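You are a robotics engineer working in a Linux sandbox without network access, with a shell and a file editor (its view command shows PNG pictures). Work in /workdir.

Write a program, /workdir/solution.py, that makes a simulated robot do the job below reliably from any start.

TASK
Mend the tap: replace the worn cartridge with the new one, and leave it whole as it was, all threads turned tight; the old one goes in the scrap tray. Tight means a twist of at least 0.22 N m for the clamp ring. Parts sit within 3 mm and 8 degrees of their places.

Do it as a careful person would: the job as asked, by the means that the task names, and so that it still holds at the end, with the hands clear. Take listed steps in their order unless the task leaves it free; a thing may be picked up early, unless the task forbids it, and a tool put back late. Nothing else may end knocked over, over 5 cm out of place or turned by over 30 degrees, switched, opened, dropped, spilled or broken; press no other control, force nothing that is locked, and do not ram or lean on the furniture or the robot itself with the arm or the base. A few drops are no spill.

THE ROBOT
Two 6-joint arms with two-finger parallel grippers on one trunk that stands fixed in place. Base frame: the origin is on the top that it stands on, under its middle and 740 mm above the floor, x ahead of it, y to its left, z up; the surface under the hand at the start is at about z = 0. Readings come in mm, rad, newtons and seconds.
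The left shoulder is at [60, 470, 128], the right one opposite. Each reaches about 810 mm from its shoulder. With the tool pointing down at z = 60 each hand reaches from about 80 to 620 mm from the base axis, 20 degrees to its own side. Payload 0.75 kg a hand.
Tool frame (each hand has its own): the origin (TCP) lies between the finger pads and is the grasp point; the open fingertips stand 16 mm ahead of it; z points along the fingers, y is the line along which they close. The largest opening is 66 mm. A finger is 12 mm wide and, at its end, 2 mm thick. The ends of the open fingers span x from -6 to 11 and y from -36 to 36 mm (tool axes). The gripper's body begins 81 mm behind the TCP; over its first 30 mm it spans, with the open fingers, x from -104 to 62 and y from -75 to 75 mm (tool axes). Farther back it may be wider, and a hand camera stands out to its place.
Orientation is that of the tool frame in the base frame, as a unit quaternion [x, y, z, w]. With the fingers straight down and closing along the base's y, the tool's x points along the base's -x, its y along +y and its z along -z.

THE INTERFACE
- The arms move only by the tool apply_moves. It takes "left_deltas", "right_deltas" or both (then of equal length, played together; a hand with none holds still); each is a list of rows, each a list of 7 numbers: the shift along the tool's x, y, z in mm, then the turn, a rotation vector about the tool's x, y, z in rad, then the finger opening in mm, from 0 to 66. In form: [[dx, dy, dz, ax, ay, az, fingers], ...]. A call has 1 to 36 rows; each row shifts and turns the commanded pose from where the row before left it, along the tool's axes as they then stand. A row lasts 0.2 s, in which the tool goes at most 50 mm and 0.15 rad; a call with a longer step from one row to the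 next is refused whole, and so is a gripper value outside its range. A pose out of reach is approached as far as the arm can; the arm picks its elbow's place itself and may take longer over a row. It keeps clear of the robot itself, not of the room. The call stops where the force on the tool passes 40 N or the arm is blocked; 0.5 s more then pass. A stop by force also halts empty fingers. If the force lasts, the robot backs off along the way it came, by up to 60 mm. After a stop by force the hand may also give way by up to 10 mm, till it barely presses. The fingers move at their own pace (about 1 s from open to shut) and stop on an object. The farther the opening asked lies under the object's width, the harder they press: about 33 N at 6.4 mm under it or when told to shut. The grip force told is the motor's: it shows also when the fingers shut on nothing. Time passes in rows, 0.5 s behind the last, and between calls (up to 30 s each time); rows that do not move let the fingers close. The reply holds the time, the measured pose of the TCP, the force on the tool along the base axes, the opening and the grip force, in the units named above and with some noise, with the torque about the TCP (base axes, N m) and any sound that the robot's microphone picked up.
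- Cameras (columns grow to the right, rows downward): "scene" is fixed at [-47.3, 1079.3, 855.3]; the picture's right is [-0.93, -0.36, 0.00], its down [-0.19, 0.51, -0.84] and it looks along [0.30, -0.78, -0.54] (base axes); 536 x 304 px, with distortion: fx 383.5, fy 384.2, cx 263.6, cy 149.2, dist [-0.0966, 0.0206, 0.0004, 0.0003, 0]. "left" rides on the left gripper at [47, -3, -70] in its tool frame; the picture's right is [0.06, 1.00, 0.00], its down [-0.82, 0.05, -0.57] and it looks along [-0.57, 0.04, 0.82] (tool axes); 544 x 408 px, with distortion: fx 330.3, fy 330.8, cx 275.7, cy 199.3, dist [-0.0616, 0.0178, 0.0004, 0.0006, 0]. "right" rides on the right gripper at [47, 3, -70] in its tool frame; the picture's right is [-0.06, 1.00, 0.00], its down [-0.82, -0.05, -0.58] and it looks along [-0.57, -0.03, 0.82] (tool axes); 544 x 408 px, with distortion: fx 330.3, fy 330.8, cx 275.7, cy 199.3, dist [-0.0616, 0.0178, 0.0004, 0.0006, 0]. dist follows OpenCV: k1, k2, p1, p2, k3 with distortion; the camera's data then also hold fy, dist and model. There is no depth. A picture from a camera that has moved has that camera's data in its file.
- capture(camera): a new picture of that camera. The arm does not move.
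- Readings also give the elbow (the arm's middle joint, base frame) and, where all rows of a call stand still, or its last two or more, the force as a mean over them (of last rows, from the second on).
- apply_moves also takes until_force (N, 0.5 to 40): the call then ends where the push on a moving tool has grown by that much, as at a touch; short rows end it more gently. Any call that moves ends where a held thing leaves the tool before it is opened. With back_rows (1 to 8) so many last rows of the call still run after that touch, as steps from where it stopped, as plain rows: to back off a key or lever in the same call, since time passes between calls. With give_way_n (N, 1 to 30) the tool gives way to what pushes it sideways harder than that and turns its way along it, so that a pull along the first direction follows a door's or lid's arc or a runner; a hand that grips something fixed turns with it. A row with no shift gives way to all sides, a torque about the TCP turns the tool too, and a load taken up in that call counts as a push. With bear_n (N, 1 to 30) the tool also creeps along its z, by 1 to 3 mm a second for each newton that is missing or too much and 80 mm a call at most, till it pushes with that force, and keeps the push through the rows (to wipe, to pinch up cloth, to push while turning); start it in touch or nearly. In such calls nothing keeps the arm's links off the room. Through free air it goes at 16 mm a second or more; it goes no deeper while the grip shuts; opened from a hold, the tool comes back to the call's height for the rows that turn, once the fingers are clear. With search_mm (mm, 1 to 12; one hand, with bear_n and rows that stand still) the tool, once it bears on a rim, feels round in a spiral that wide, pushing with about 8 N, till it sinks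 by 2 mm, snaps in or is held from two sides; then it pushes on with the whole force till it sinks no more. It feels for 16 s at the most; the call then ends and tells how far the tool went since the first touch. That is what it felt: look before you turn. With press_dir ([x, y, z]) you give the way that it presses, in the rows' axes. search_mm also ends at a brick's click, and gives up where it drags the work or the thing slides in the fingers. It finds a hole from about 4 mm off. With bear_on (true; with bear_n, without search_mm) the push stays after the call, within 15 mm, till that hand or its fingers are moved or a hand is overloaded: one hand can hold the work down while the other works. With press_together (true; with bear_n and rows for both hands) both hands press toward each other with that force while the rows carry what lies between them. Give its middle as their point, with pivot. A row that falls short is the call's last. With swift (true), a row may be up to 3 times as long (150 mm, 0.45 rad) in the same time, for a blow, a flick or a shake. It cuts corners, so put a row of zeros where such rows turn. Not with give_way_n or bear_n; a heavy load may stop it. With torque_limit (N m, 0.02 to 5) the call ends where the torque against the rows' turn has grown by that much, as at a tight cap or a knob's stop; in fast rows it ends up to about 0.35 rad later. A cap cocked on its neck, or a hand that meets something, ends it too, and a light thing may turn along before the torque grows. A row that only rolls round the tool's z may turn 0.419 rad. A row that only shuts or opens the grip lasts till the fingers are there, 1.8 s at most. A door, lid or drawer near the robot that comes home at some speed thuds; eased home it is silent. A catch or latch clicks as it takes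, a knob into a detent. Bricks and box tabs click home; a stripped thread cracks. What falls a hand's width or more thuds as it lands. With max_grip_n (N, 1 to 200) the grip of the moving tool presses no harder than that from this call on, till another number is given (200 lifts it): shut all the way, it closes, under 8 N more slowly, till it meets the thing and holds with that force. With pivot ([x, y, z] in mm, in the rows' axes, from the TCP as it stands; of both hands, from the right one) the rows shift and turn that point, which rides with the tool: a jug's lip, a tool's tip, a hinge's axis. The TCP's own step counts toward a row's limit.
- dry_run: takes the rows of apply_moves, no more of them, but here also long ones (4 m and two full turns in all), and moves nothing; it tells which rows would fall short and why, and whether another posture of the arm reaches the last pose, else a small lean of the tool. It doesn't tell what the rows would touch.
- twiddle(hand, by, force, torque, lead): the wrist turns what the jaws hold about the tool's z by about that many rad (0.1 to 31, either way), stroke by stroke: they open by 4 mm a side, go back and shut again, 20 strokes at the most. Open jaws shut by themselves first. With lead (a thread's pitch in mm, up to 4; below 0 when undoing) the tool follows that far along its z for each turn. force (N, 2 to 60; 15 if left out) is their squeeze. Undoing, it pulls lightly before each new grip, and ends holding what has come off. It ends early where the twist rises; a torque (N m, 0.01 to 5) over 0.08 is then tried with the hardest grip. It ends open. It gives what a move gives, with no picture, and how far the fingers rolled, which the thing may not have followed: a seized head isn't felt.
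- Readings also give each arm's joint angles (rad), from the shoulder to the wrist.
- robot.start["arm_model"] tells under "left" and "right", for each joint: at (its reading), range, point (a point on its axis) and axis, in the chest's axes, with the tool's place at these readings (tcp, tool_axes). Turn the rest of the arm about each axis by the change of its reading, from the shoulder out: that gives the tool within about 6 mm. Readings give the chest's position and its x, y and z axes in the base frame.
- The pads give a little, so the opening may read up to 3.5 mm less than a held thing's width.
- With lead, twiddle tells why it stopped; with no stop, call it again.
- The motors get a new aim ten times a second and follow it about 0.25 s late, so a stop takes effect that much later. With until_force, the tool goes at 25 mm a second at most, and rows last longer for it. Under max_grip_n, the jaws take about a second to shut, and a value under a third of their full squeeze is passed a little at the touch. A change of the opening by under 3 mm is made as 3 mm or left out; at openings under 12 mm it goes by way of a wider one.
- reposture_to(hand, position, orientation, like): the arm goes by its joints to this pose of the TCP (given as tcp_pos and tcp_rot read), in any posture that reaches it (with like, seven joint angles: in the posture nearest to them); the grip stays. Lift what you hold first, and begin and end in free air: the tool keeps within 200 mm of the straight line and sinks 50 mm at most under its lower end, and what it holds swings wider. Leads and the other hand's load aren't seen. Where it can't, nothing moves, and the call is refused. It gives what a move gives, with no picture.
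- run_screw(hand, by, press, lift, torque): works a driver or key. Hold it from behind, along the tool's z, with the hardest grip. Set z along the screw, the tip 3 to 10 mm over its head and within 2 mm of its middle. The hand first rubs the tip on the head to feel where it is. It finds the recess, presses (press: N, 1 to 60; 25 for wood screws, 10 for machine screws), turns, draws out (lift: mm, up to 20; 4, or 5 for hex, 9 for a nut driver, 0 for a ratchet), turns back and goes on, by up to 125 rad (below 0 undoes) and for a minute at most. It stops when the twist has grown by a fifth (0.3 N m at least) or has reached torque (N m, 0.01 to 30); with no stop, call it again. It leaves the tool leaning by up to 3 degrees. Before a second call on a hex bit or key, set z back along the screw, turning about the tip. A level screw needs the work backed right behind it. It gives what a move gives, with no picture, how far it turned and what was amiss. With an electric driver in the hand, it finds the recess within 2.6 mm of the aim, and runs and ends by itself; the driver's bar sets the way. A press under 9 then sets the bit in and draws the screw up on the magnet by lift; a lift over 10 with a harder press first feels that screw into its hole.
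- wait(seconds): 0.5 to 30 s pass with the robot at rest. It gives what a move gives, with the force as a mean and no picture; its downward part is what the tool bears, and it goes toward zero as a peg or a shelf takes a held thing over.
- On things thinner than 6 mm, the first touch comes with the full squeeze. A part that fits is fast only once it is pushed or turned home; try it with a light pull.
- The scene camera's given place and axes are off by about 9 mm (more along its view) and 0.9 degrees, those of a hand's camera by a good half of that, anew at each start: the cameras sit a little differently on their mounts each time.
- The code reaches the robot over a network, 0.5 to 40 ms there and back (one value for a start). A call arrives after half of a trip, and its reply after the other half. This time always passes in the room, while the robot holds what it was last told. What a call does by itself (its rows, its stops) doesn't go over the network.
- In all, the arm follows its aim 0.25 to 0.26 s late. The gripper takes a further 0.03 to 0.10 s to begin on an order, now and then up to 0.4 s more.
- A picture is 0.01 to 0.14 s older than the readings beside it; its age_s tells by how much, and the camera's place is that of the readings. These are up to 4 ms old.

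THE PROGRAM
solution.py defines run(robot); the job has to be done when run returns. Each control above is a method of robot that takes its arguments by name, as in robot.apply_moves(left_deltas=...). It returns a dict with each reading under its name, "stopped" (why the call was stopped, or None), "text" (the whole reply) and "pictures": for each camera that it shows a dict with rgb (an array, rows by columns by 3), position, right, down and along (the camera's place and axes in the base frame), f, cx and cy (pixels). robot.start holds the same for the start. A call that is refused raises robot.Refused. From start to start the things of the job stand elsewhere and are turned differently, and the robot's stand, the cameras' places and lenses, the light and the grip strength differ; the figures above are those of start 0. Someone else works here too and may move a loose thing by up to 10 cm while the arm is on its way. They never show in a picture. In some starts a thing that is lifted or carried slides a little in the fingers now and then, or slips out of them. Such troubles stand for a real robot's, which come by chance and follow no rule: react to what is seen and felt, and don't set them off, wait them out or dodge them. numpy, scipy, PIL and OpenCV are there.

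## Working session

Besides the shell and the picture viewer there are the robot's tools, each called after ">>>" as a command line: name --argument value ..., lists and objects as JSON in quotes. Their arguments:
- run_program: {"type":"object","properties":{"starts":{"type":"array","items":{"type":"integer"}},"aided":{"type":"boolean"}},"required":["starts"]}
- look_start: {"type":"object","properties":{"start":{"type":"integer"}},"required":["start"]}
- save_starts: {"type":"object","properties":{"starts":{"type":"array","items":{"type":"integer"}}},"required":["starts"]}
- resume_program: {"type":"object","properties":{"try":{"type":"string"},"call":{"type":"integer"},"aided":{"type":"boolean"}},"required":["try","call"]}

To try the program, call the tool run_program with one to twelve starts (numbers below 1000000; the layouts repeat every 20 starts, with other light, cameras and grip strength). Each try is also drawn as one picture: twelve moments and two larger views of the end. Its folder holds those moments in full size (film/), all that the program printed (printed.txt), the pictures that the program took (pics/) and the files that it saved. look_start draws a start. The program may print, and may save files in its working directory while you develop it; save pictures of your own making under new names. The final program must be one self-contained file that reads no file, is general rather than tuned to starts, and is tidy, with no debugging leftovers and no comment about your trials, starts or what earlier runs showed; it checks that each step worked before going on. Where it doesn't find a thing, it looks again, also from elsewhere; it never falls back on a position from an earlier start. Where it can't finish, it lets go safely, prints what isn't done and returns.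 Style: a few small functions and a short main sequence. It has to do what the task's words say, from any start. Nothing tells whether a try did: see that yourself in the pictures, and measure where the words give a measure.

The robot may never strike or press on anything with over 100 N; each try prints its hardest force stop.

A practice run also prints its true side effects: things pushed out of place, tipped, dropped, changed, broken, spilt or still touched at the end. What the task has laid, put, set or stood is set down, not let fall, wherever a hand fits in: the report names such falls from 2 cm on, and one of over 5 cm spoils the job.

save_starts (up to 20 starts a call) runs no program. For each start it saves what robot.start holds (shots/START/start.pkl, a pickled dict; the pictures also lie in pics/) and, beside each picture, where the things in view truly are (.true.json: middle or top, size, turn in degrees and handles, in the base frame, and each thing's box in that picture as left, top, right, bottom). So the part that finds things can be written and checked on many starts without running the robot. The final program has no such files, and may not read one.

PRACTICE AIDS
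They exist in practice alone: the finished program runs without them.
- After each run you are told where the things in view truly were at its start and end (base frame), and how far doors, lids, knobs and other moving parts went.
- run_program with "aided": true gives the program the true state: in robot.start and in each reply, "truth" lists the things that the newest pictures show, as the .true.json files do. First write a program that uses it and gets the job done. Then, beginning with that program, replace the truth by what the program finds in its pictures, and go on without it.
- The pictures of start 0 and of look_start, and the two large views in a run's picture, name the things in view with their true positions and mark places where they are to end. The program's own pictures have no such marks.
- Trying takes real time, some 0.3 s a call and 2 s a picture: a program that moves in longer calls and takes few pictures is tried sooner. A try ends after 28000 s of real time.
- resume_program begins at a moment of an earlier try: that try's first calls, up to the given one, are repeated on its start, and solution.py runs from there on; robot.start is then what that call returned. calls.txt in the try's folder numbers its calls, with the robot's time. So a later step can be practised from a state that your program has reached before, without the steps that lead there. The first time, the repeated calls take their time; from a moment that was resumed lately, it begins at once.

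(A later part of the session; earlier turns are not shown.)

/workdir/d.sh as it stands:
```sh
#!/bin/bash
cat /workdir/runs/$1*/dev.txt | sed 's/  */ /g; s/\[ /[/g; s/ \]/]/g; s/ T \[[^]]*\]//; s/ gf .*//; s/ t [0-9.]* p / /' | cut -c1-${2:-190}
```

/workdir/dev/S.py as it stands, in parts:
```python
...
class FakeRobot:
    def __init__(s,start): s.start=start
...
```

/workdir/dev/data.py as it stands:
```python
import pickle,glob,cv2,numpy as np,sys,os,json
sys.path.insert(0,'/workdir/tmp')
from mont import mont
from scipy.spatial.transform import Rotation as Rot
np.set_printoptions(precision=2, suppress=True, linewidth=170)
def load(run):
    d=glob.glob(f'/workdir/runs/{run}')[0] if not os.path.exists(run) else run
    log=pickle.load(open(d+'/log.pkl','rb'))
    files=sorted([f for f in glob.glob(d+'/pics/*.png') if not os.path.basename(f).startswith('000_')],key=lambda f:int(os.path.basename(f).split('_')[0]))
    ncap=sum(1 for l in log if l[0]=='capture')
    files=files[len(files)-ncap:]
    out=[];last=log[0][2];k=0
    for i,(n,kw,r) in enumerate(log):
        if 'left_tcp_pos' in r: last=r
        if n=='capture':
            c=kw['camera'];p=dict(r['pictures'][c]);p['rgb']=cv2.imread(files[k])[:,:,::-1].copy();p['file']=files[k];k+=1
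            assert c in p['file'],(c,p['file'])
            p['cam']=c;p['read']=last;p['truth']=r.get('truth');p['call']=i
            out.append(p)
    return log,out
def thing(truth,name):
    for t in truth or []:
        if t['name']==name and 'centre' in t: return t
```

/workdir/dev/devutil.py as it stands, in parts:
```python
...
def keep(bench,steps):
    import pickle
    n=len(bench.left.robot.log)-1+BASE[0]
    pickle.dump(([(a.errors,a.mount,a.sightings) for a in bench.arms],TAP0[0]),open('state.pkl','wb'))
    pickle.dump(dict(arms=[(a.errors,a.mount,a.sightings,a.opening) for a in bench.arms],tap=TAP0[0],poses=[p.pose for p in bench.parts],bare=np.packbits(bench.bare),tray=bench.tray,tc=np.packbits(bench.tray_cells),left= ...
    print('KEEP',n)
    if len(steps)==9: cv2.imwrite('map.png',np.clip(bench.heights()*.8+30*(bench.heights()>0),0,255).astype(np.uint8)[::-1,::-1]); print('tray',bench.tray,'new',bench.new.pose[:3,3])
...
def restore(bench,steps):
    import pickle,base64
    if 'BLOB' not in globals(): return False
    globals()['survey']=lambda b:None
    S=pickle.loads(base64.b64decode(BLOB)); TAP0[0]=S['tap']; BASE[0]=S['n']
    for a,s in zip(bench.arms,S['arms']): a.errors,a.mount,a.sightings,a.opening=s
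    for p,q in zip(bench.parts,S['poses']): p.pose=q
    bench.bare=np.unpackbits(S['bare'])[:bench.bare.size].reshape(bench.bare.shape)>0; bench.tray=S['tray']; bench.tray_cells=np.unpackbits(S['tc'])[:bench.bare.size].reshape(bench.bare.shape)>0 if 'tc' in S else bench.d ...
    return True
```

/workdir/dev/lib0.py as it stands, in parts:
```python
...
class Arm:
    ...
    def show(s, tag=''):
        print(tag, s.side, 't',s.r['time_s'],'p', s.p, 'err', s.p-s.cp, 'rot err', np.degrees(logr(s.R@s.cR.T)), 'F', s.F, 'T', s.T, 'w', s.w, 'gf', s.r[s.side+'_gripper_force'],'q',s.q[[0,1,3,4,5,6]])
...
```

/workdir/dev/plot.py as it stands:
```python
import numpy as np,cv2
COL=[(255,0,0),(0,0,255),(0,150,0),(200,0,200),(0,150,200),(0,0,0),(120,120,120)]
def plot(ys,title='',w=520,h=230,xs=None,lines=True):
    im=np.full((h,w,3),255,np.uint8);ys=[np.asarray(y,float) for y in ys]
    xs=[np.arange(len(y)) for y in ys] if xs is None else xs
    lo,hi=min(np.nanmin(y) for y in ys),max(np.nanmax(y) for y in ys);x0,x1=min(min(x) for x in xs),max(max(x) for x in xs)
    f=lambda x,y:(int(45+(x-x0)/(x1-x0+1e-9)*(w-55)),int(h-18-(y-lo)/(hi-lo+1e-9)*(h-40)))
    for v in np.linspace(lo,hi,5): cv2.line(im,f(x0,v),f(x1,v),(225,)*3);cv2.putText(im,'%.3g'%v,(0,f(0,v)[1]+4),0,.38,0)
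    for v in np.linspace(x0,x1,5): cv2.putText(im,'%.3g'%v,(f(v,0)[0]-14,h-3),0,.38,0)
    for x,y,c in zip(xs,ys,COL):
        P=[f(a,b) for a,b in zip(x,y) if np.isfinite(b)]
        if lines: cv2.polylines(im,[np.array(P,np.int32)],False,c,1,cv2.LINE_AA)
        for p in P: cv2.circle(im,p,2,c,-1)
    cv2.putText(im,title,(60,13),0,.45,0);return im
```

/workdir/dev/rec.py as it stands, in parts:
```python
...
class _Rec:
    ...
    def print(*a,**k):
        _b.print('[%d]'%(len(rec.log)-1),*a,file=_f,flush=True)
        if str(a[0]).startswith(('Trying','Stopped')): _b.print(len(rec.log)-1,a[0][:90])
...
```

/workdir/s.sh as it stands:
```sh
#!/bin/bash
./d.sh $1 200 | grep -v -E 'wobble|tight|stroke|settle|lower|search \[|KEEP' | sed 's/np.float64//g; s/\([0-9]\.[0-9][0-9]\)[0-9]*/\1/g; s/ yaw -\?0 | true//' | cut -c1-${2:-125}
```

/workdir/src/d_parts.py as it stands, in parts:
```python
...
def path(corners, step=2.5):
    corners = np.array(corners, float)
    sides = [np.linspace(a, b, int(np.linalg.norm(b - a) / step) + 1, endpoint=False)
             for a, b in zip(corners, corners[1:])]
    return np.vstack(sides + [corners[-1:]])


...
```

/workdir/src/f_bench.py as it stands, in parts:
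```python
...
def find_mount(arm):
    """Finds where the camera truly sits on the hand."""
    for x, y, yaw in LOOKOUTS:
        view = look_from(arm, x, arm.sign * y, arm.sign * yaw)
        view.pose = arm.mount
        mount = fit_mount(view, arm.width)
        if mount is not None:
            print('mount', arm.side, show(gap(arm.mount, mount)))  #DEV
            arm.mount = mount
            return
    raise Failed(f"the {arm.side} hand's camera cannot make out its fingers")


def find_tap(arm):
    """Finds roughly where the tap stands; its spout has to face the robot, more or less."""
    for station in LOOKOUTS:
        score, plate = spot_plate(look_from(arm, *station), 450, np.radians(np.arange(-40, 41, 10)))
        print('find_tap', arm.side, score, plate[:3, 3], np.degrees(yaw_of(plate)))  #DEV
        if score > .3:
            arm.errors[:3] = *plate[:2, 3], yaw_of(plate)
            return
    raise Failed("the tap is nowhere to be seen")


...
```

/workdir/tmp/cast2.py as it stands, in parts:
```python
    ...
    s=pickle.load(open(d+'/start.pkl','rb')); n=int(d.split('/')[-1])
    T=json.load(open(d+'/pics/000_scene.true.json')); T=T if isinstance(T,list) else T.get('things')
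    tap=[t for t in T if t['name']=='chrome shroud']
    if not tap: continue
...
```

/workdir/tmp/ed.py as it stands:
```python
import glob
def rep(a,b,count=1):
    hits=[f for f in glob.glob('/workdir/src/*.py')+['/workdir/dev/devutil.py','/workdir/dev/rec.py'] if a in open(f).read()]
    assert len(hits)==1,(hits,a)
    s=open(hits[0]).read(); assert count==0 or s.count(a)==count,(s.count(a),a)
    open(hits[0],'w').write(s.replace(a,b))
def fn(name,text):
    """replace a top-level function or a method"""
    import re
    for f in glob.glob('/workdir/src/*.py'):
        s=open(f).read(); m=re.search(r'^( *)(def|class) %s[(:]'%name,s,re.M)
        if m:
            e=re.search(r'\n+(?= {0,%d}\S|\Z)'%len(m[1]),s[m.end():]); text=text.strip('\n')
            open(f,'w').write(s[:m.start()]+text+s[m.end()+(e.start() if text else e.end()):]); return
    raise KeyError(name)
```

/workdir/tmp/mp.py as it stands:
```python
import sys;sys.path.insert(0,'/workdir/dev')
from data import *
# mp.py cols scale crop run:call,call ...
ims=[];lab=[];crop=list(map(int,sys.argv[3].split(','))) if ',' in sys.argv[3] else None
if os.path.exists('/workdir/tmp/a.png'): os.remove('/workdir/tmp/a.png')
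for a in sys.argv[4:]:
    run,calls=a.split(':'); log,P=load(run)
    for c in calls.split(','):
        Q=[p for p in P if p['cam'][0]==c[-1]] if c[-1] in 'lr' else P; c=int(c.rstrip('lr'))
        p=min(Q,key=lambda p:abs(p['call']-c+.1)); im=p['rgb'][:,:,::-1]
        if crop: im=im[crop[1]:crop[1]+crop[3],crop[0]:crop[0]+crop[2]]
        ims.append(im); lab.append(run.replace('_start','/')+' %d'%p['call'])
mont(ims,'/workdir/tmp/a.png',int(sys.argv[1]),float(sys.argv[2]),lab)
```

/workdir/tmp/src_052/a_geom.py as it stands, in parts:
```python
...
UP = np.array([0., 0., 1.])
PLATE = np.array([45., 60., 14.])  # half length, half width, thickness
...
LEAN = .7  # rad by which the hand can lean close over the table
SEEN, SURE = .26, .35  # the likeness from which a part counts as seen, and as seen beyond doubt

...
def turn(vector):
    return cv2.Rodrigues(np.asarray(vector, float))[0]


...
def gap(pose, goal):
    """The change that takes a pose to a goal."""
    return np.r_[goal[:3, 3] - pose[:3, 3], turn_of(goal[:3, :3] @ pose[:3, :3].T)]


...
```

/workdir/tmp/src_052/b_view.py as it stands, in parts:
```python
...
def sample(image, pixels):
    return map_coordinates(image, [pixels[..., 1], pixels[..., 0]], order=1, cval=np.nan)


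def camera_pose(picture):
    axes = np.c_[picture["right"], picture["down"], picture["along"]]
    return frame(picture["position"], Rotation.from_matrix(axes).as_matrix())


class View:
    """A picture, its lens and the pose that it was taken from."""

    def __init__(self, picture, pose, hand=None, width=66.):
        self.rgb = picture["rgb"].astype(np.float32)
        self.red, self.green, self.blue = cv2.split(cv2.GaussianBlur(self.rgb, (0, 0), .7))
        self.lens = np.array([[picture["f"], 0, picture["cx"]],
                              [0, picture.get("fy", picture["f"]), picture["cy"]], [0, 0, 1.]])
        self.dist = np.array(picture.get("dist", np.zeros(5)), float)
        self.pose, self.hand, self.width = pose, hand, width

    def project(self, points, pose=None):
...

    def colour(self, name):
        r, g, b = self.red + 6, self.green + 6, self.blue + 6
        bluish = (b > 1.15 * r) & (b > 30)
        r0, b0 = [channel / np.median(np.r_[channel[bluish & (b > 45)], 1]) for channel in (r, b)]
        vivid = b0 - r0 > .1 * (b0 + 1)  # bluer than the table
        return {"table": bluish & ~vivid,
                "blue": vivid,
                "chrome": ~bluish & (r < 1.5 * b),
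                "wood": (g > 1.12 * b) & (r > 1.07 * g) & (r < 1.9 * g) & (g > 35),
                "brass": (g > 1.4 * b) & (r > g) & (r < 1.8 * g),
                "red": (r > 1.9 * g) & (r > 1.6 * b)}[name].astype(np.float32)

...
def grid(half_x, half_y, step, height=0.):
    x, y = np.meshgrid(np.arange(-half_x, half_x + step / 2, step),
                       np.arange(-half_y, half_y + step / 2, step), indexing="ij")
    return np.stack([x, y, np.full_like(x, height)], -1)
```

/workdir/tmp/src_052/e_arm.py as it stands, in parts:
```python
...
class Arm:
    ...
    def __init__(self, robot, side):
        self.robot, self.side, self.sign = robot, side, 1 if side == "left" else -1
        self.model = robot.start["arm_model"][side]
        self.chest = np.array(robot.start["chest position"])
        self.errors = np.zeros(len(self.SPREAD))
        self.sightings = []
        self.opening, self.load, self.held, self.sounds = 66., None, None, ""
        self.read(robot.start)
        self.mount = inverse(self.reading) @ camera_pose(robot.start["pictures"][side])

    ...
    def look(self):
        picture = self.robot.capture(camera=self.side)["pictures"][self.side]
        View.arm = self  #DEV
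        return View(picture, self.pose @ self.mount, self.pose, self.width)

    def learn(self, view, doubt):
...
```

View /workdir/tmp/a.png

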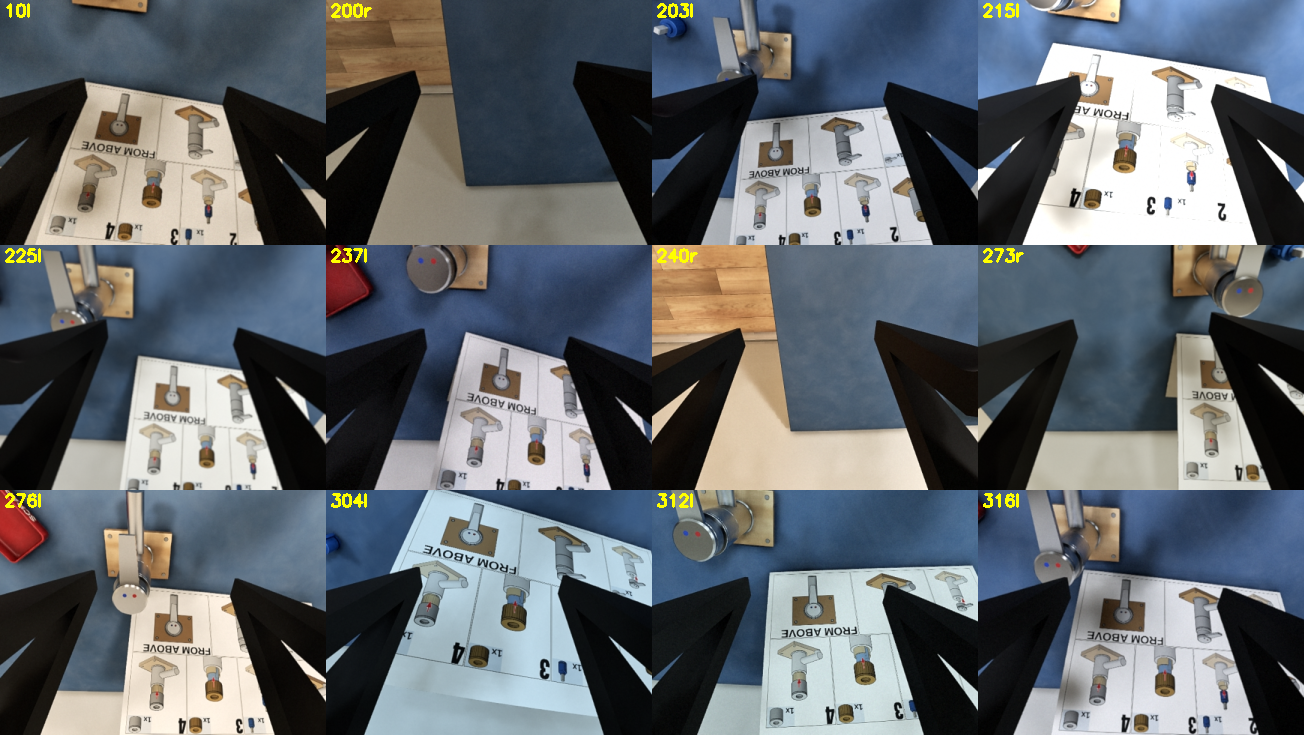

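```bash
cd /workdir && cat > tmp/cast3.py <<'EOF'
import sys; sys.path.insert(0,'/workdir/dev')
from S import *
def table_rgb(rgb):
    px=cv2.blur(rgb.astype(np.float32),(5,5))[::4,::4].reshape(-1,3); px=px[px[:,2]>45]
    k=px[:,2]/(px[:,0]+1); px=px[k>max(1.25,.85*np.percentile(k,95))]
    return np.median(px/px[:,1:2],0),len(px),np.median(px[:,1])
rows=[]
for d in sorted(glob.glob('/workdir/shots/*'),key=lambda d:int(d.split('/')[-1])):
    s=pickle.load(open(d+'/start.pkl','rb')); n=int(d.split('/')[-1])
    p=s['pictures']['left']; t,cnt,G=table_rgb(p['rgb'])
    px=cv2.blur(p['rgb'].astype(np.float32),(3,3))[260:400,200:350].reshape(-1,3); g=px[:,1]; px=px[(g>np.percentile(g,50))&(g<=np.percentile(g,80))]
    if len(px)==0: continue
    w=np.median(px,0)
    if cnt>500 and w.max()<235: rows.append([n,t[0],t[2],w[0]/w[1],w[2]/w[1],G,w[1]])
R=np.array(rows); L=np.log(R[:,1:]); print(len(R),np.exp(np.median(L,0)))
for a,b in((0,2),(1,3)):
    k=np.polyfit(L[:,a],L[:,b],1)[0]; print(np.corrcoef(L[:,a],L[:,b])[0,1],k,L[:,b].std(),(L[:,b]-k*L[:,a]).std(),(L[:,b]-L[:,a]).std())
x=L[:,1]-L[:,0];y=L[:,3]-L[:,2];k=np.polyfit(x,y,1)[0];print('b/r',np.corrcoef(x,y)[0,1],k,y.std(),(y-k*x).std(),(y-x).std(),np.exp(np.percentile(y,[0,5,50,95,100])),np.exp(np.percentile(y-k*(x-np.median(x)),[0,5,50,95,100])))
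for run in ('053_start167','053_start178','053_start179'):
    log,P=load(run)
    for c in('left','right'):
        T=np.array([np.r_[table_rgb(p['rgb'])] for p in P if p['cam']==c]); T=T[T[:,3]>1000]
        print(run,c,len(T),'first',T[0],'mean',T.mean(0),'sd',T.std(0))
EOF
python3 tmp/cast3.py 2>&1 | grep -v Warn
```

```text
114 [  0.75   1.3    1.     0.98  77.87 210.39]
0.9006371741462245 0.6198245083849342 0.02986193846548417 0.012977157422079971 0.020988815615483436
0.8133039976605118 0.4898775375210285 0.02575023914579849 0.014982493072793016 0.02645893942891427
b/r 0.8471348959939902 0.5458850993044604 0.050386022180443316 0.026774018436599725 0.04447102006480242 [0.85 0.91 0.97 1.05 1.21] [0.89 0.93 0.97 1.01 1.04]
053_start167 left 135 first [   0.75    1.      1.31 6101.     96.08] mean [   0.75    1.      1.31 5377.93   93.57] sd [   0.01    0.      0.02 1442.09   13.94]
053_start167 right 27 first [   0.77    1.      1.29 6649.    123.88] mean [   0.77    1.      1.28 6063.67  133.67] sd [   0.01    0.      0.02 1540.63   10.84]
053_start178 left 143 first [   0.79    1.      1.28 7220.     83.52] mean [   0.78    1.      1.29 5113.14   83.71] sd [   0.02    0.      0.03 1901.38   16.11]
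053_start178 right 19 first [   0.82    1.      1.22 7631.    107.04] mean [   0.83    1.      1.21 6954.37  115.97] sd [   0.01    0.      0.01 1418.33    5.6 ]
053_start179 left 127 first [   0.77    1.      1.22 7940.     99.44] mean [   0.77    1.      1.22 5925.55   87.82] sd [   0.02    0.      0.03 1587.22   15.57]
053_start179 right 22 first [   0.8     1.      1.21 7734.     84.84] mean [   0.81    1.      1.2  7830.77   89.34] sd [   0.01    0.      0.01 1521.25    6.85]
```

```bash
cd /workdir/tmp && cat > e54.py <<'EOF'
from ed import *
rep('''    def __init__(self, picture, pose, hand=None, width=66.):
        self.rgb = picture["rgb"].astype(np.float32)
''','''    def __init__(self, picture, pose, hand, width, gains):
        self.rgb = np.float32(picture["rgb"] * gains)
''')
rep('''    def colour(self, name):''','''    def balance(self):
        """The gains of the three channels that take out the colour cast which the table shows."""
        pixels = cv2.blur(self.rgb, (5, 5))[self.blue > 45] + 1
        blueness = pixels[:, 2] / pixels[:, 0]
        table = np.median(pixels[blueness >= .85 * np.percentile(blueness, 90)], 0)
        return np.clip(TABLE_TINT * table[1] / table, .85, 1.18) ** .65

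    def colour(self, name):''')
rep('''"wood": (g > 1.12 * b) & (r > 1.07 * g) & (r < 1.9 * g) & (g > 35),''','''"wood": (r > 1.2 * b) & (g > 1.07 * b) & (r > 1.02 * g) & (r < 1.9 * g) & (g > 35),''')
rep('''SEEN, SURE = .26''','''TABLE_TINT = np.array([.76, 1., 1.29])  # red, green and blue of the table in white light
SEEN, SURE = .26''')
rep('''self.pose, self.width)
''','''self.pose, self.width, self.gains)
''')
rep('''        self.sightings = []
''','''        self.sightings, self.gains = [], np.ones(3)
''')
rep('''    """Finds where the camera truly sits on the hand."""''','''    """Finds where the camera truly sits on the hand, and its colour cast."""''')
rep('''show(gap(arm.mount, mount)))  #DEV
            arm.mount = mount
''','''show(gap(arm.mount, mount)), view.balance())  #DEV
            arm.mount, arm.gains = mount, view.balance()
''')
rep('''(a.errors,a.mount,a.sightings,a.opening) for a in bench.arms],''','''(a.errors,a.mount,a.sightings,a.opening) for a in bench.arms],gains=[a.gains for a in bench.arms],''')
rep('''    for p,q in zip(bench.parts,S['poses'])''','''    for a,g in zip(bench.arms,S.get('gains',[])): a.gains=g
    for p,q in zip(bench.parts,S['poses'])''')
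EOF
python3 e54.py; cd ..; cat > tmp/sp.py <<'EOF'
import sys; sys.path.insert(0,'/workdir/dev')
from S import *
def spot(view,a,b):
    half=450; cells = grid(half + 84, half + 84, 3., PLATE[2]); pixels = view.project(cells)
    wood = np.nan_to_num(sample(view.colour("wood"), pixels)); table = np.nan_to_num(sample(view.colour("table"), pixels))
    S=[]
    for yaw in np.radians(np.arange(-40,41,10)):
        outside = (abs(grid(84, 84, 3.) @ turn(UP * yaw)) - PLATE)[..., :2].max(-1)
        inner, outer = (outside < 0) & (outside > -16), (outside > 3) & (outside < 15)
        S.append(np.minimum(*[cv2.matchTemplate(image, (band / band.sum()).astype(np.float32), cv2.TM_CCORR) for image, band in ((wood - a*table, inner), (table - b*wood, outer))]))
    return np.array(S),cells[28:-28,28:-28]
items=[]
for d in sorted(glob.glob('/workdir/runs/053_*')):
    log,P=load(d); tap=np.array([t for t in log[0][2]['truth'] if t['name']=='chrome shroud'][0]['centre'])*(1,1,0)
    n=[int(l[1:l.index(']')]) for l in open(d+'/dev.txt') if 'find_tap' in l]
    items+=[(d[-3:]+':%d'%p['call'],p,tap) for p in P if p['call'] in n]
pickle.dump(items,open('/workdir/tmp/ft.pkl','wb')); n0=len(items)
for d in sorted(glob.glob('/workdir/shots/2[0-5]?')):
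    s=pickle.load(open(d+'/start.pkl','rb')); T=json.load(open(d+'/pics/000_scene.true.json')); T=T if isinstance(T,list) else T.get('things')
    tap=[t for t in T if t['name']=='chrome shroud']
    if tap: items.append((d[-3:],s['pictures']['left'],np.array(tap[0]['centre'])*(1,1,0)))
out=[]
for k,(n,p,tap) in enumerate(items):
    v=View(p,camera_pose(p),None,66,np.ones(3)); g=v.balance(); v=View(p,camera_pose(p),None,66,g); row=[]
    for a,b in((1,1),(.4,1),(0,1),(.4,2)):
        S,c=spot(v,a,b); near=np.linalg.norm((c-tap)[...,:2],axis=-1)<60; M=S.max(0); i=np.unravel_index(np.where(near,S,-9).argmax(),S.shape)
        row+=[M[near].max(),M[~near].max(),i[0]*10-40]
    out.append(row)
    if k<n0: print(n,np.array(row))
print(np.sort(np.array(out)[:,1::3],0)[-5:])
EOF
python3 tmp/sp.py
```

```text
167:5 [0.5  0.2  0.   0.61 0.35 0.   0.68 0.53 0.   0.61 0.35 0.  ]
168:5 [0.44 0.02 0.   0.55 0.23 0.   0.62 0.44 0.   0.55 0.23 0.  ]
168:7 [0.53 0.14 0.   0.62 0.24 0.   0.69 0.45 0.   0.62 0.24 0.  ]
170:5 [0.46 0.06 0.   0.57 0.33 0.   0.64 0.52 0.   0.57 0.33 0.  ]
173:5 [0.5  0.25 0.   0.59 0.44 0.   0.65 0.56 0.   0.59 0.44 0.  ]
174:5 [0.55 0.17 0.   0.64 0.25 0.   0.7  0.46 0.   0.64 0.25 0.  ]
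175:5 [0.53 0.16 0.   0.63 0.29 0.   0.7  0.48 0.   0.63 0.29 0.  ]
176:5 [0.66 0.13 0.   0.7  0.29 0.   0.74 0.49 0.   0.7  0.29 0.  ]
177:5 [0.47 0.08 0.   0.58 0.21 0.   0.65 0.42 0.   0.58 0.21 0.  ]
177:7 [0.4  0.06 0.   0.49 0.18 0.   0.56 0.4  0.   0.49 0.18 0.  ]
177:9 [0.52 0.16 0.   0.62 0.23 0.   0.69 0.43 0.   0.62 0.23 0.  ]
177:11 [0.37 0.34 0.   0.51 0.36 0.   0.6  0.43 0.   0.51 0.28 0.  ]
177:13 [0.46 0.11 0.   0.54 0.27 0.   0.61 0.41 0.   0.54 0.24 0.  ]
178:5 [0.52 0.12 0.   0.61 0.24 0.   0.67 0.45 0.   0.61 0.24 0.  ]
179:5 [0.55 0.07 0.   0.65 0.34 0.   0.71 0.52 0.   0.65 0.34 0.  ]
[[0.29 0.36 0.51 0.34]
 [0.32 0.36 0.52 0.35]
 [0.32 0.36 0.52 0.35]
 [0.33 0.36 0.53 0.36]
 [0.34 0.44 0.56 0.44]]
```

```bash
cd /workdir/tmp && python3 -c "
from ed import *
rep('if score > .3:','if score > .35:')"; cd ..; ./s.sh 053_start174 | awk -F'[][]' '$2>=138 && $2<=198' | grep -v plate | head -40; echo; ./s.sh 053_start176 | awk -F'[][]' '$2>=200 && $2<=340' | grep -E 'ERR|Try|DROP|!!|grip' | head -40; python3 tmp/mp.py 4 .6 - 053_start174:146,149,152,155 053_start168:366,372,380,390 053_start173:374,378,384,395
```

```text
[138] DROP shroud [-12.32 107.49 215.19]
[139] !! thud
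[140] Trying again: the shroud is slipping from the fingers.
[140] BRING shroud to_table
[145] locate shroud l -0.05 [-25.5 110.3 186.1] tilt [0.4 -0.3] ERR [-35.4 24.2 179.1] tilt 162 
[145] search 179 shroud l 0.25 [11.1 91.5 46.] tilt [-0. 0.] ERR [1.1 5.5 -7.] tilt 162 
[147] locate shroud l -0.34 [-29.7 115.3 186.1] tilt [0.4 -0.3] ERR [-39.5 29.2 179.1] tilt 162 
[147] search 0 shroud l 0.19 [12.4 91.1 -0.] tilt [-0. -0.] ERR [2.4 5.1 -7.] tilt 162 
[149] locate shroud l -0.32 [-29. 102.5 186.1] tilt [0.4 -0.3] ERR [-38.8 16.4 179.1] tilt 162 
[149] search 89 shroud l 0.29 [-52.6 113.7 25.2] tilt [-1.8 57.3] ERR [-63.3 50.7 -4.8] tilt 162 
[151] search 179 shroud l 0.17 [-42. 149.7 46.] tilt [0. -0.] ERR [-52. 63.7 -7.] tilt 162 
[153] search 89 shroud l 0.12 [168.6 107. 25.2] tilt [-22.7 52.6] ERR [149.5 42.1 -4.8] tilt 162 
[155] search 90 shroud l 0.15 [-34.3 87.5 25.2] tilt [18.5 54.2] ERR [-36.9 23.3 -4.8] tilt 162 
[157] search 179 shroud l -0.09 [-36.3 -27.8 46.] tilt [0. 0.] ERR [-46.3 -113.8 -7.] tilt 162 
[159] search 90 shroud l 0.03 [57.9 288.7 25.2] tilt [46.3 33.7] ERR [66.5 216.2 -4.8] tilt 162 
[161] search 90 shroud l 0.16 [173.8 104.2 25.2] tilt [21.5 -53.1] ERR [172.4 -3.2 -4.8] tilt 162 
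[163] search 179 shroud l -0.02 [-68.6 34. 46.] tilt [0. -0.] ERR [-78.6 -52. -7.] tilt 162 
[165] search 179 shroud l 0.13 [-96.7 134.9 46.] tilt [0. 0.] ERR [-106.7 48.9 -7.] tilt 162 
[167] search 90 shroud l 0.29 [19.9 -197.8 25.2] tilt [44.5 36.1] ERR [27.8 -269.3 -4.8] tilt 162 
[169] search 179 shroud l 0.00 [34.8 -173. 46.] tilt [-0. 0.] ERR [24.8 -259. -7.] tilt 162 
[171] search 0 shroud l -0.12 [82. 298.4 0.] tilt [-0. -0.] ERR [72. 212.4 -7.] tilt 162 
[173] search 179 shroud l -0.16 [135.8 205.4 46.] tilt [0. -0.] ERR [125.8 119.4 -7.] tilt 162 
[176] search 89 shroud l 0.27 [-160. 322.5 25.2] tilt [40.8 -40.2] ERR [-153.6 220.3 -4.8] tilt 162 
[178] search 90 shroud l 0.03 [146.3 440.8 25.2] tilt [23.2 -52.4] ERR [145.7 333.8 -4.8] tilt 162 
[181] search 90 shroud l 0.13 [-57.6 -278.3 25.2] tilt [46.6 33.3] ERR [-48.9 -351. -4.8] tilt 162 
[183] search 89 shroud l -0.06 [358.4 281.5 25.2] tilt [-34. 46.1] ERR [334.8 214. -4.8] tilt 162 
[186] search 89 shroud l -0.05 [-120.2 465.6 25.2] tilt [-24.4 -51.9] ERR [-139.9 358.8 -4.8] tilt 162 
[188] search 89 shroud l -0.00 [170. 528.9 25.2] tilt [-36.4 44.3] ERR [145.4 460.6 -4.8] tilt 162 
[190] search 89 shroud l 0.04 [260.9 256.7 25.2] tilt [51.3 25.6] ERR [271.4 181. -4.8] tilt 162 
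[192] search 89 shroud l -0.01 [258.8 313.7 25.2] tilt [-50. -27.9] ERR [228.7 216.5 -4.8] tilt 162 
[194] search 89 shroud l 0.07 [189.1 378.3 25.2] tilt [-55.7 -13.5] ERR [156.8 286.9 -4.8] tilt 162 
[196] search 179 shroud l -0.26 [162.9 531.8 46.] tilt [-0. -0.] ERR [152.9 445.8 -7.] tilt 162 
[198] search 90 shroud l 0.09 [231.9 440.2 25.2] tilt [39.7 41.3] ERR [237.8 370.8 -4.8] tilt 162 
[198] Trying again: the left hand does not find the shroud.
[198] BRING shroud to_table

[201] DROP shroud [-1.57 26.62 203.44]
[203] Trying again: the shroud is slipping from the fingers.
[208] search 179 shroud l 0.15 [-28.4 123.7 46.] tilt [0. -0.] ERR [-27.4 99.7 -129.] tilt 50 
[210] search 179 shroud l 0.04 [-40.8 105.4 46.] tilt [0. 0.] ERR [-39.8 81.4 -129.] tilt 50 
[212] search 89 shroud l 0.14 [-4.7 -59.7 25.2] tilt [-57.1 4.3] ERR [-26.6 -82. -126.8] tilt 50 
[214] search 179 shroud l 0.13 [-28.2 125.6 46.] tilt [-0. 0.] ERR [-27.2 101.6 -129.] tilt 50 
[216] search 89 shroud l 0.11 [96.1 21.2 25.2] tilt [-57.3 -0.4] ERR [74.1 -3. -126.8] tilt 50 
[218] search 0 shroud l 0.08 [-48. 125.3 -0.] tilt [0. -0.] ERR [-47. 101.3 -129.] tilt 50 
[220] search 90 shroud l -0.17 [142.8 259.8 25.2] tilt [6.4 -56.9] ERR [146.3 213. -126.8] tilt 50 
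[222] search 179 shroud l 0.11 [-68.8 -199.6 46.] tilt [-0. 0.] ERR [-67.8 -223.6 -129.] tilt 50 
[224] search 89 shroud l -0.09 [-132.7 87.8 25.2] tilt [5.4 57.] ERR [-129.5 86.7 -126.8] tilt 50 
[226] search 0 shroud l -0.23 [-31.9 127.6 -0.] tilt [0. -0.] ERR [-30.9 103.6 -129.] tilt 50 
[228] search 89 shroud l 0.03 [195.5 150.4 25.2] tilt [3.9 57.2] ERR [198.1 149.3 -126.8] tilt 50 
[230] search 0 shroud l -0.02 [79.8 263.5 0.] tilt [0. 0.] ERR [80.8 239.5 -129.] tilt 50 
[232] search 89 shroud l 0.11 [-189.6 328.2 25.2] tilt [54.7 -16.9] ERR [-166.7 297.4 -126.8] tilt 50 
[234] search 89 shroud l 0.13 [-300.2 -1.5 25.2] tilt [57.1 5.1] ERR [-276.3 -23.5 -126.8] tilt 50 
[236] search 90 shroud l 0.01 [-197.9 -30.1 25.2] tilt [53.5 -20.4] ERR [-175.5 -62.3 -126.8] tilt 50 
[238] search 90 shroud l 0.01 [130.7 363.1 25.2] tilt [-57.3 1.] ERR [108.7 339.5 -126.8] tilt 50 
[240] search 90 shroud l -0.11 [-245.5 355.2 25.2] tilt [46.4 33.6] ERR [-225.8 344.7 -126.8] tilt 50 
[242] search 0 shroud l -0.11 [-327.9 -92.4 -0.] tilt [-0. -0.] ERR [-326.9 -116.4 -129.] tilt 50 
[244] search 179 shroud l -0.01 [57.7 377.1 46.] tilt [0. 0.] ERR [58.7 353.1 -129.] tilt 50 
[246] search 89 shroud l -0.01 [-229.4 335.6 25.2] tilt [24.8 -51.6] ERR [-218.4 290.9 -126.8] tilt 50 
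[248] search 90 shroud l 0.04 [190.6 443.3 25.2] tilt [54.3 -18.4] ERR [213.4 411.9 -126.8] tilt 50 
[251] search 89 shroud l 0.03 [178.7 375.5 25.2] tilt [-56.7 8.4] ERR [156.9 354.9 -126.8] tilt 50 
[253] search 89 shroud l 0.21 [-170.4 470.3 25.2] tilt [-40.1 -40.9] ERR [-185.5 429.9 -126.8] tilt 50 
[255] search 179 shroud l 0.04 [148.9 451.3 46.] tilt [0. -0.] ERR [149.9 427.3 -129.] tilt 50 
[257] search 90 shroud l 0.07 [-135.2 488.6 25.2] tilt [40.2 40.8] ERR [-118. 481. -126.8] tilt 50 
[259] search 90 shroud l 0.02 [350.1 426.3 25.2] tilt [-40.6 40.4] ERR [334.8 418.6 -126.8] tilt 50 
[261] search 179 shroud l 0.03 [-115. 594.1 46.] tilt [0. -0.] ERR [-114. 570.1 -129.] tilt 50 
[261] Trying again: the left hand does not find the shroud.
[266] locate shroud r -0.17 [-97.3 -300. 0.] tilt [0. -0.] ERR [-96.3 -324. -129.] tilt 50 
[266] search 89 shroud r 0.29 [-32.5 -246. 25.2] tilt [-31.6 47.8] ERR [-44.2 -250.8 -126.8] tilt 50 
[268] search 0 shroud r -0.05 [-24.6 -206.3 0.] tilt [0. -0.] ERR [-23.6 -230.3 -129.] tilt 50 
[270] search 89 shroud r 0.02 [113.7 -245.3 25.2] tilt [-7.6 56.8] ERR [111.6 -246.5 -126.8] tilt 50 
[272] search 0 shroud r -0.10 [9.3 -343.8 0.] tilt [-0. 0.] ERR [10.3 -367.8 -129.] tilt 50 
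[274] search 0 shroud r 0.00 [-126.3 -345.2 -0.] tilt [-0. -0.] ERR [-125.3 -369.2 -129.] tilt 50 
[276] search 89 shroud r 0.13 [-57.9 -270.1 25.2] tilt [-33. 46.9] ERR [-70.1 -275.3 -126.8] tilt 50 
[278] search 0 shroud r -0.08 [10.9 -132.6 -0.] tilt [0. 0.] ERR [11.9 -156.6 -129.] tilt 50 
[280] search 90 shroud r -0.12 [127. -347.9 25.2] tilt [-36.1 44.5] ERR [113.4 -354. -126.8] tilt 50 
[282] search 179 shroud r -0.01 [-195.7 -376.6 46.] tilt [0. -0.] ERR [-194.7 -400.6 -129.] tilt 50 
```

View /workdir/tmp/a.png

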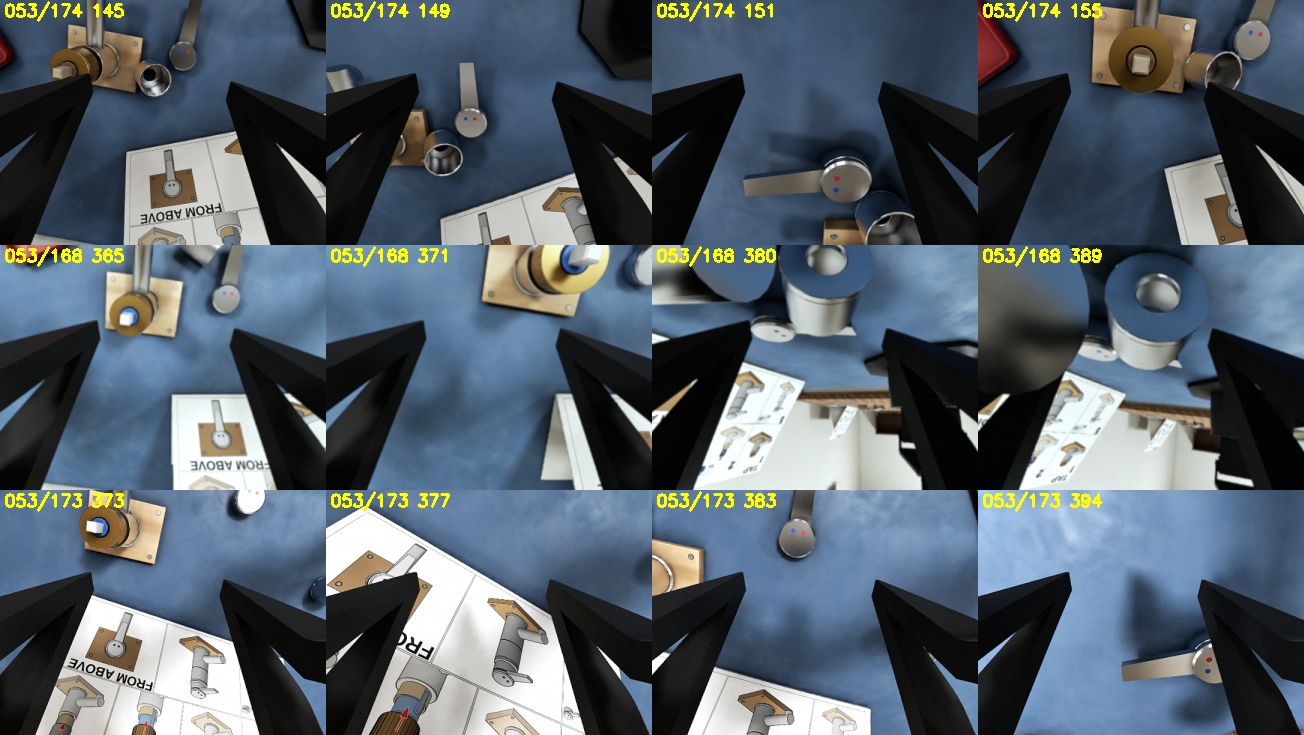

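```bash
cd /workdir; ./s.sh 053_start168 | awk -F'[][]' '$2>=358 && $2<=394' | head -32; echo; ./s.sh 053_start173 | awk -F'[][]' '$2>=366 && $2<=400' | head -20; echo; ./s.sh 053_start179 | awk -F'[][]' '$2>=445 && $2<=460'; echo;  ./s.sh 053_start175 | awk -F'[][]' '$2>=72 && $2<=86 || $2>=195 && $2<=204' 
```

```text
[358] DROP shroud [-2.59 38.03 215.78]
[360] Trying again: the shroud is slipping from the fingers.
[360] BRING shroud to_tap
[365] search 179 shroud l 0.23 [-24.1 127.1 46.] tilt [-0. -0.] ERR [78.9 49.1 -2.] tilt 90 
[367] search 179 shroud l 0.21 [-27.1 134.7 46.] tilt [-0. -0.] ERR [75.9 56.7 -2.] tilt 90 
[369] search 90 shroud l 0.22 [-21.9 -13.4 25.2] tilt [0.5 -57.3] ERR [81.3 -114.4 0.2] tilt 90 
[371] search 90 shroud l 0.22 [18.5 -15.9 25.2] tilt [0.4 -57.3] ERR [121.7 -116.9 0.2] tilt 90 
[373] search 89 shroud l 0.43 [-78.1 68.3 25.2] tilt [-51.7 24.7] ERR [4.1 0.3 0.2] tilt 90 
[375] search 89 shroud l 0.56 [-113.6 55.9 25.2] tilt [24. 52.] ERR [-1. -1.2 0.2] tilt 90 
[377] search 90 shroud l 0.46 [-95.9 96.9 25.2] tilt [-23.8 -52.1] ERR [-2.4 -2.1 0.2] tilt 90 
[378] grip [-3.14 0.87] 121.0
[378] room lever 48.19 [48.2]
[378] room shroud 48.19 [48.2]
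[378] room ring 48.19 [48.2]
[378] room worn cartridge 48.19 [48.2]
[378] room new cartridge 48.19 [48.2]
[380] locate shroud l 0.38 [-94.8 99.2 24.1] tilt [-24.4 -51.9] ERR [-1.5 0.3 -0.9] tilt 90 
[381] !! stopped in row 7 (left hand): the force on the tool passed its limit at 48 N (the readings are from after the 
[382] locate shroud l 0.55 [-95.2 99.5 24.3] tilt [-23.6 -52.2] ERR [-1.7 0.5 -0.7] tilt 90 
[383] !! stopped in row 4 (left hand): the force on the tool passed its limit at 43 N (the readings are from after the 
[384] locate shroud l 0.54 [-95. 99.7 24.3] tilt [-23.6 -52.2] ERR [-1.5 0.7 -0.7] tilt 90 
[386] !! stopped in row 2 (left hand): the force on the tool passed its limit at 46 N (the readings are from after the 
[387] locate shroud l 0.55 [-95. 99.6 24.4] tilt [-23.6 -52.2] ERR [-1.5 0.7 -0.6] tilt 90 
[388] !! stopped in row 4 (left hand): the force on the tool passed its limit at 40 N (the readings are from after the 
[389] locate shroud l 0.54 [-95.1 99.8 24.3] tilt [-23.5 -52.3] ERR [-1.5 0.8 -0.7] tilt 90 
[390] !! stopped in row 4 (left hand): the force on the tool passed its limit at 44 N (the readings are from after the 
[391] locate shroud l 0.55 [-95.1 99.8 24.3] tilt [-23.5 -52.3] ERR [-1.5 0.8 -0.7] tilt 90 
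[393] !! stopped in row 2 (left hand): the force on the tool passed its limit at 46 N (the readings are from after the 
[393] Trying again: the hand does not get to the shroud.
[393] BRING shroud to_tap

[366] DROP shroud [2.12 77.84 217.8]
[367] !! thud
[368] Trying again: the shroud is slipping from the fingers.
[368] BRING shroud to_tap
[373] locate shroud l -0.08 [22.3 68. 190.7] tilt [0.2 -0.4] ERR [3.4 -310.2 190.7] tilt 180 
[373] search 89 shroud l 0.22 [16.7 15.8 25.2] tilt [0.2 57.3] ERR [-2.2 -339.2 2.2] tilt 180 
[375] locate shroud l -0.34 [18.5 76.5 190.7] tilt [0.2 -0.4] ERR [-0.5 -301.7 190.7] tilt 180 
[375] search 89 shroud l 0.21 [8. 19.5 25.2] tilt [-2.2 57.3] ERR [-11.9 -335.5 2.2] tilt 180 
[377] locate shroud l -0.36 [20.4 73.1 190.7] tilt [0.2 -0.4] ERR [1.4 -305.1 190.7] tilt 180 
[377] search 90 shroud l 0.00 [184.3 128.3 25.2] tilt [-57.1 5.2] ERR [142.3 -247.6 2.2] tilt 180 
[379] locate shroud l -0.36 [27. 86.3 190.7] tilt [0.2 -0.4] ERR [8.1 -291.8 190.7] tilt 180 
[379] search 90 shroud l -0.09 [168.2 154.1 25.2] tilt [-7.3 -56.8] ERR [146.3 -246.7 2.2] tilt 180 
[381] locate shroud l 0.10 [20.3 71.6 190.7] tilt [0.2 -0.4] ERR [1.3 -306.6 190.7] tilt 180 
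[381] search 89 shroud l 0.23 [-31.4 54.3 25.2] tilt [0.5 -57.3] ERR [-50.2 -346.7 2.2] tilt 180 
[383] locate shroud l -0.36 [19.1 73.1 190.7] tilt [0.2 -0.4] ERR [0.2 -305.1 190.7] tilt 180 
[383] search 179 shroud l 0.14 [-89.9 182.4 46.] tilt [-0. -0.] ERR [-108.9 -195.6 -0.] tilt 180 
[385] locate shroud l -0.36 [17.8 73.1 190.7] tilt [0.2 -0.4] ERR [-1.1 -305.1 190.7] tilt 180 
[385] search 89 shroud l 0.29 [-53.5 54.8 25.2] tilt [0.9 -57.3] ERR [-72.1 -346.2 2.2] tilt 180 
[387] search 179 shroud l 0.04 [-30.3 51.1 46.] tilt [0. 0.] ERR [-49.3 -326.9 0.] tilt 180 
[390] search 90 shroud l 0.03 [188.2 131.9 25.2] tilt [-56.6 8.9] ERR [146.5 -242.5 2.2] tilt 180 

[447] held shroud l 0.60 [-25.1 221.3 3.6] tilt [-9.4 0.1] ERR [1.1 -0.6 -0.8] tilt 9 hand [-19. 0.1 24.5]
[452] search 0 shroud l 0.42 [-25.7 221. 0.] tilt [-0. -0.] ERR [2.3 -1. 0.] tilt 0 
[454] search 0 shroud l 0.52 [-26.5 222.9 -0.] tilt [0. -0.] ERR [1.5 0.9 -0.] tilt 0 
[455] grip [0. 0.] 0.0
[457] locate shroud l 0.48 [-27.6 220.9 0.3] tilt [0. 0.] ERR [0.4 -1.1 0.3] tilt 0 
[458] !! stopped in row 6 (left hand): the force on the tool passed its limit at 61 N (the readings are from after the 
[458] Trying again: the left hand has met something.
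[458] BRING shroud to_tap

[72] DROP lever [-13.38 70.25 194.93]
[73] !! thud
[74] Trying again: the lever is slipping from the fingers.
[74] BRING lever to_table
[79] search 90 lever l 0.08 [77.1 136.7 22.1] tilt [56.9 -6.6] ERR [1.6 -63.7 -0.1] yaw 65 | true tilt 90 
[81] search 89 lever l 0.22 [196.7 -67.3 22.1] tilt [-23.8 -52.1] ERR [72.3 -240.4 -0.1] yaw -43 | true tilt 90 
[83] search 90 lever l -0.12 [-15. 240.6 22.1] tilt [-36.1 -44.5] ERR [-93.5 39. -0.1] yaw 123 | true tilt 90 
[85] search 89 lever l 0.24 [93.1 146.4 22.1] tilt [-56.2 -10.9] ERR [-20.2 2.9 -0.1] yaw -97 | true tilt 90 
[196] search 90 lever l 0.43 [79.1 204.4 22.1] tilt [-54.4 -17.9] ERR [-1.8 2.7 -0.1] yaw 89 | true tilt 90 
[198] search 90 lever l 0.27 [79. 203.6 22.1] tilt [-54.4 -18.] ERR [-1.8 1.9 -0.1] yaw 89 | true tilt 90 
[200] search 89 lever l 0.05 [-112.4 262.8 22.1] tilt [-37.1 43.7] ERR [-174.6 127.6 -0.1] yaw -159 | true tilt 90 
[202] search 89 lever l 0.24 [95.3 80.1 22.1] tilt [-57. 5.4] ERR [7.1 -56.8 -0.1] yaw -114 | true tilt 90 
[203] !! stopped in row 10 (left hand): the force on the tool passed its limit at 40 N (the readings are from after the 
[203] Trying again: the left arm did not get there: stopped in row 10 (left hand): the force on the tool passed its limit at 
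[203] BRING lever to_table
```

```bash
cd /workdir; cat tmp/lg.py; python3 tmp/lg.py 053_start179 453 461; python3 tmp/mp.py 4 .6 - 053_start179:454,457 053_start175:79,85,196,198,200,202;  ./s.sh 053_start173 | awk -F'[][]' '$2>=390 && $2<=440' | grep -v 'locate.* -0'| head -24
```

```text
import pickle,numpy as np,glob,sys
L=pickle.load(open(glob.glob('/workdir/runs/'+sys.argv[1]+'*')[0]+'/log.pkl','rb'))
s=sys.argv[4] if len(sys.argv)>4 else 'left'
for i in range(int(sys.argv[2]),min(len(L),int(sys.argv[3]))):
    n,kw,r=L[i]
    if n=='capture': print(i,n); continue
    print(i,n,len(kw.get(s+'_deltas',[])),np.round(kw.get(s+'_deltas',[[0]])[0],2),r['time_s'],r[s+'_tcp_pos'],r[s+'_contact_force'],r[s+'_width'],r[s+'_gripper_force'],r.get('stopped'),r.get('heard'))
453 apply_moves 7 [ 6.05e+00 -3.90e-01  2.06e+01  1.00e-02  0.00e+00 -0.00e+00  6.60e+01] 735.7 [223.3, 279.2, 78.3] [1.8, -0.4, 3.9] 65.9 0.0 None None
454 capture
455 apply_moves 2 [ 0.  0.  0.  0.  0.  0. 66.] 741.9 [223.3, 279.2, 78.3] [1.5, -1.0, 5.1] 65.9 0.1 None None
456 apply_moves 21 [-3.1e+00  6.3e-01 -7.1e-01 -2.0e-02  1.0e-02  1.2e-01  6.6e+01] 746.7 [267.4, 325.6, 74.9] [7.2, -5.0, -0.1] 65.9 0.0 None None
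457 capture
458 apply_moves 7 [-2.11e+00  6.37e+00  8.02e+00 -5.00e-02  0.00e+00  0.00e+00  6.60e+01] 748.7 [278.5, 318.2, 63.2] [-1.3, 1.9, 5.6] 65.9 0.0 stopped in row 6 (left hand): the force on the tool passed its limit at 61 N (the readings are from after the stop); the commanded pose is now the measured one None
459 apply_moves 2 [ 0.  0.  0.  0.  0.  0. 66.] 749.6 [278.5, 318.2, 63.2] [-1.4, 2.6, 5.4] 65.9 0.2 None None
460 apply_moves 5 [ 0.09  0.77 -9.97  0.    0.    0.   66.  ] 751.2 [276.1, 319.2, 107.7] [0.6, 0.1, -6.6] 65.9 0.1 None None
[390] search 90 shroud l 0.03 [188.2 131.9 25.2] tilt [-56.6 8.9] ERR [146.5 -242.5 2.2] tilt 180 
[392] search 89 shroud l 0.28 [-133.4 207.9 25.2] tilt [-1.1 -57.3] ERR [-152.9 -193.1 2.2] tilt 180 
[394] search 89 shroud l 0.23 [-111.1 202.4 25.2] tilt [-56.9 -7.] ERR [-153. -178.4 2.2] tilt 180 
[396] search 0 shroud l 0.28 [17.2 378. -0.] tilt [0. 0.] ERR [-1.8 0. -0.] tilt 180 
[398] search 89 shroud l 0.27 [-283.8 -13.6 25.2] tilt [56. -12.1] ERR [-280.3 -396.5 2.2] tilt 180 
[400] search 89 shroud l 0.13 [-137.8 201.5 25.2] tilt [12.7 -55.9] ERR [-151.6 -198.9 2.2] tilt 180 
[402] search 179 shroud l 0.35 [17.4 378.9 46.] tilt [-0. -0.] ERR [-1.6 0.9 -0.] tilt 180 
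[404] search 0 shroud l 0.36 [16.2 377.5 -0.] tilt [-0. -0.] ERR [-2.8 -0.5 -0.] tilt 180 
[405] grip [0. 0.] 0.0
[414] held shroud l 0.39 [16.5 378. -1.3] tilt [0.2 -0.1] ERR [-2.4 -0. -1.3] tilt 180 hand [2.3 0. 33.2]
[418] held shroud l 0.37 [-4. -2.9 163.7] tilt [0.5 -1.6] ERR [0.2 -0.5 0.7] tilt 179 hand [2.1 0.1 33.3]
[425] held shroud l 0.37 [5.1 -0.5 132.1] tilt [-11.4 -0.9] ERR [4.6 0.2 -3.4] tilt 170 hand [-2.6 0.3 25.1]
[427] held shroud l 0.26 [10.2 -1.4 128.7] tilt [-15.1 0.2] ERR [9.2 0.7 -6.1] tilt 174 hand [-9. 0.5 26.7]
[427] held shroud l 0.39 [-2.4 -1.8 134.4] tilt [-5.6 0.5] ERR [0.3 0.4 0.3] tilt 174 hand [3.6 -0. 20.9]
[429] held shroud l 0.33 [-1.7 -0.7 133.] tilt [-1.5 0.4] ERR [-0.3 -0.5 0.] tilt 178 hand [4.3 0. 20.6]
[431] held shroud l 0.38 [-1.7 -0.8 133.] tilt [-0.2 1.1] ERR [0.2 -0.4 0.] tilt 179 hand [4.5 0.1 20.5]
[433] held shroud l 0.34 [-2.3 0.1 139.5] tilt [0.6 -0.3] ERR [-0. -0. 0.5] tilt 179 hand [4.5 0.1 20.4]
[440] held shroud l 0.37 [-0.9 0.4 132.8] tilt [-0.1 0.7] ERR [0.1 -0.3 0.8] tilt 179 hand [4.6 0.2 25.2]
```

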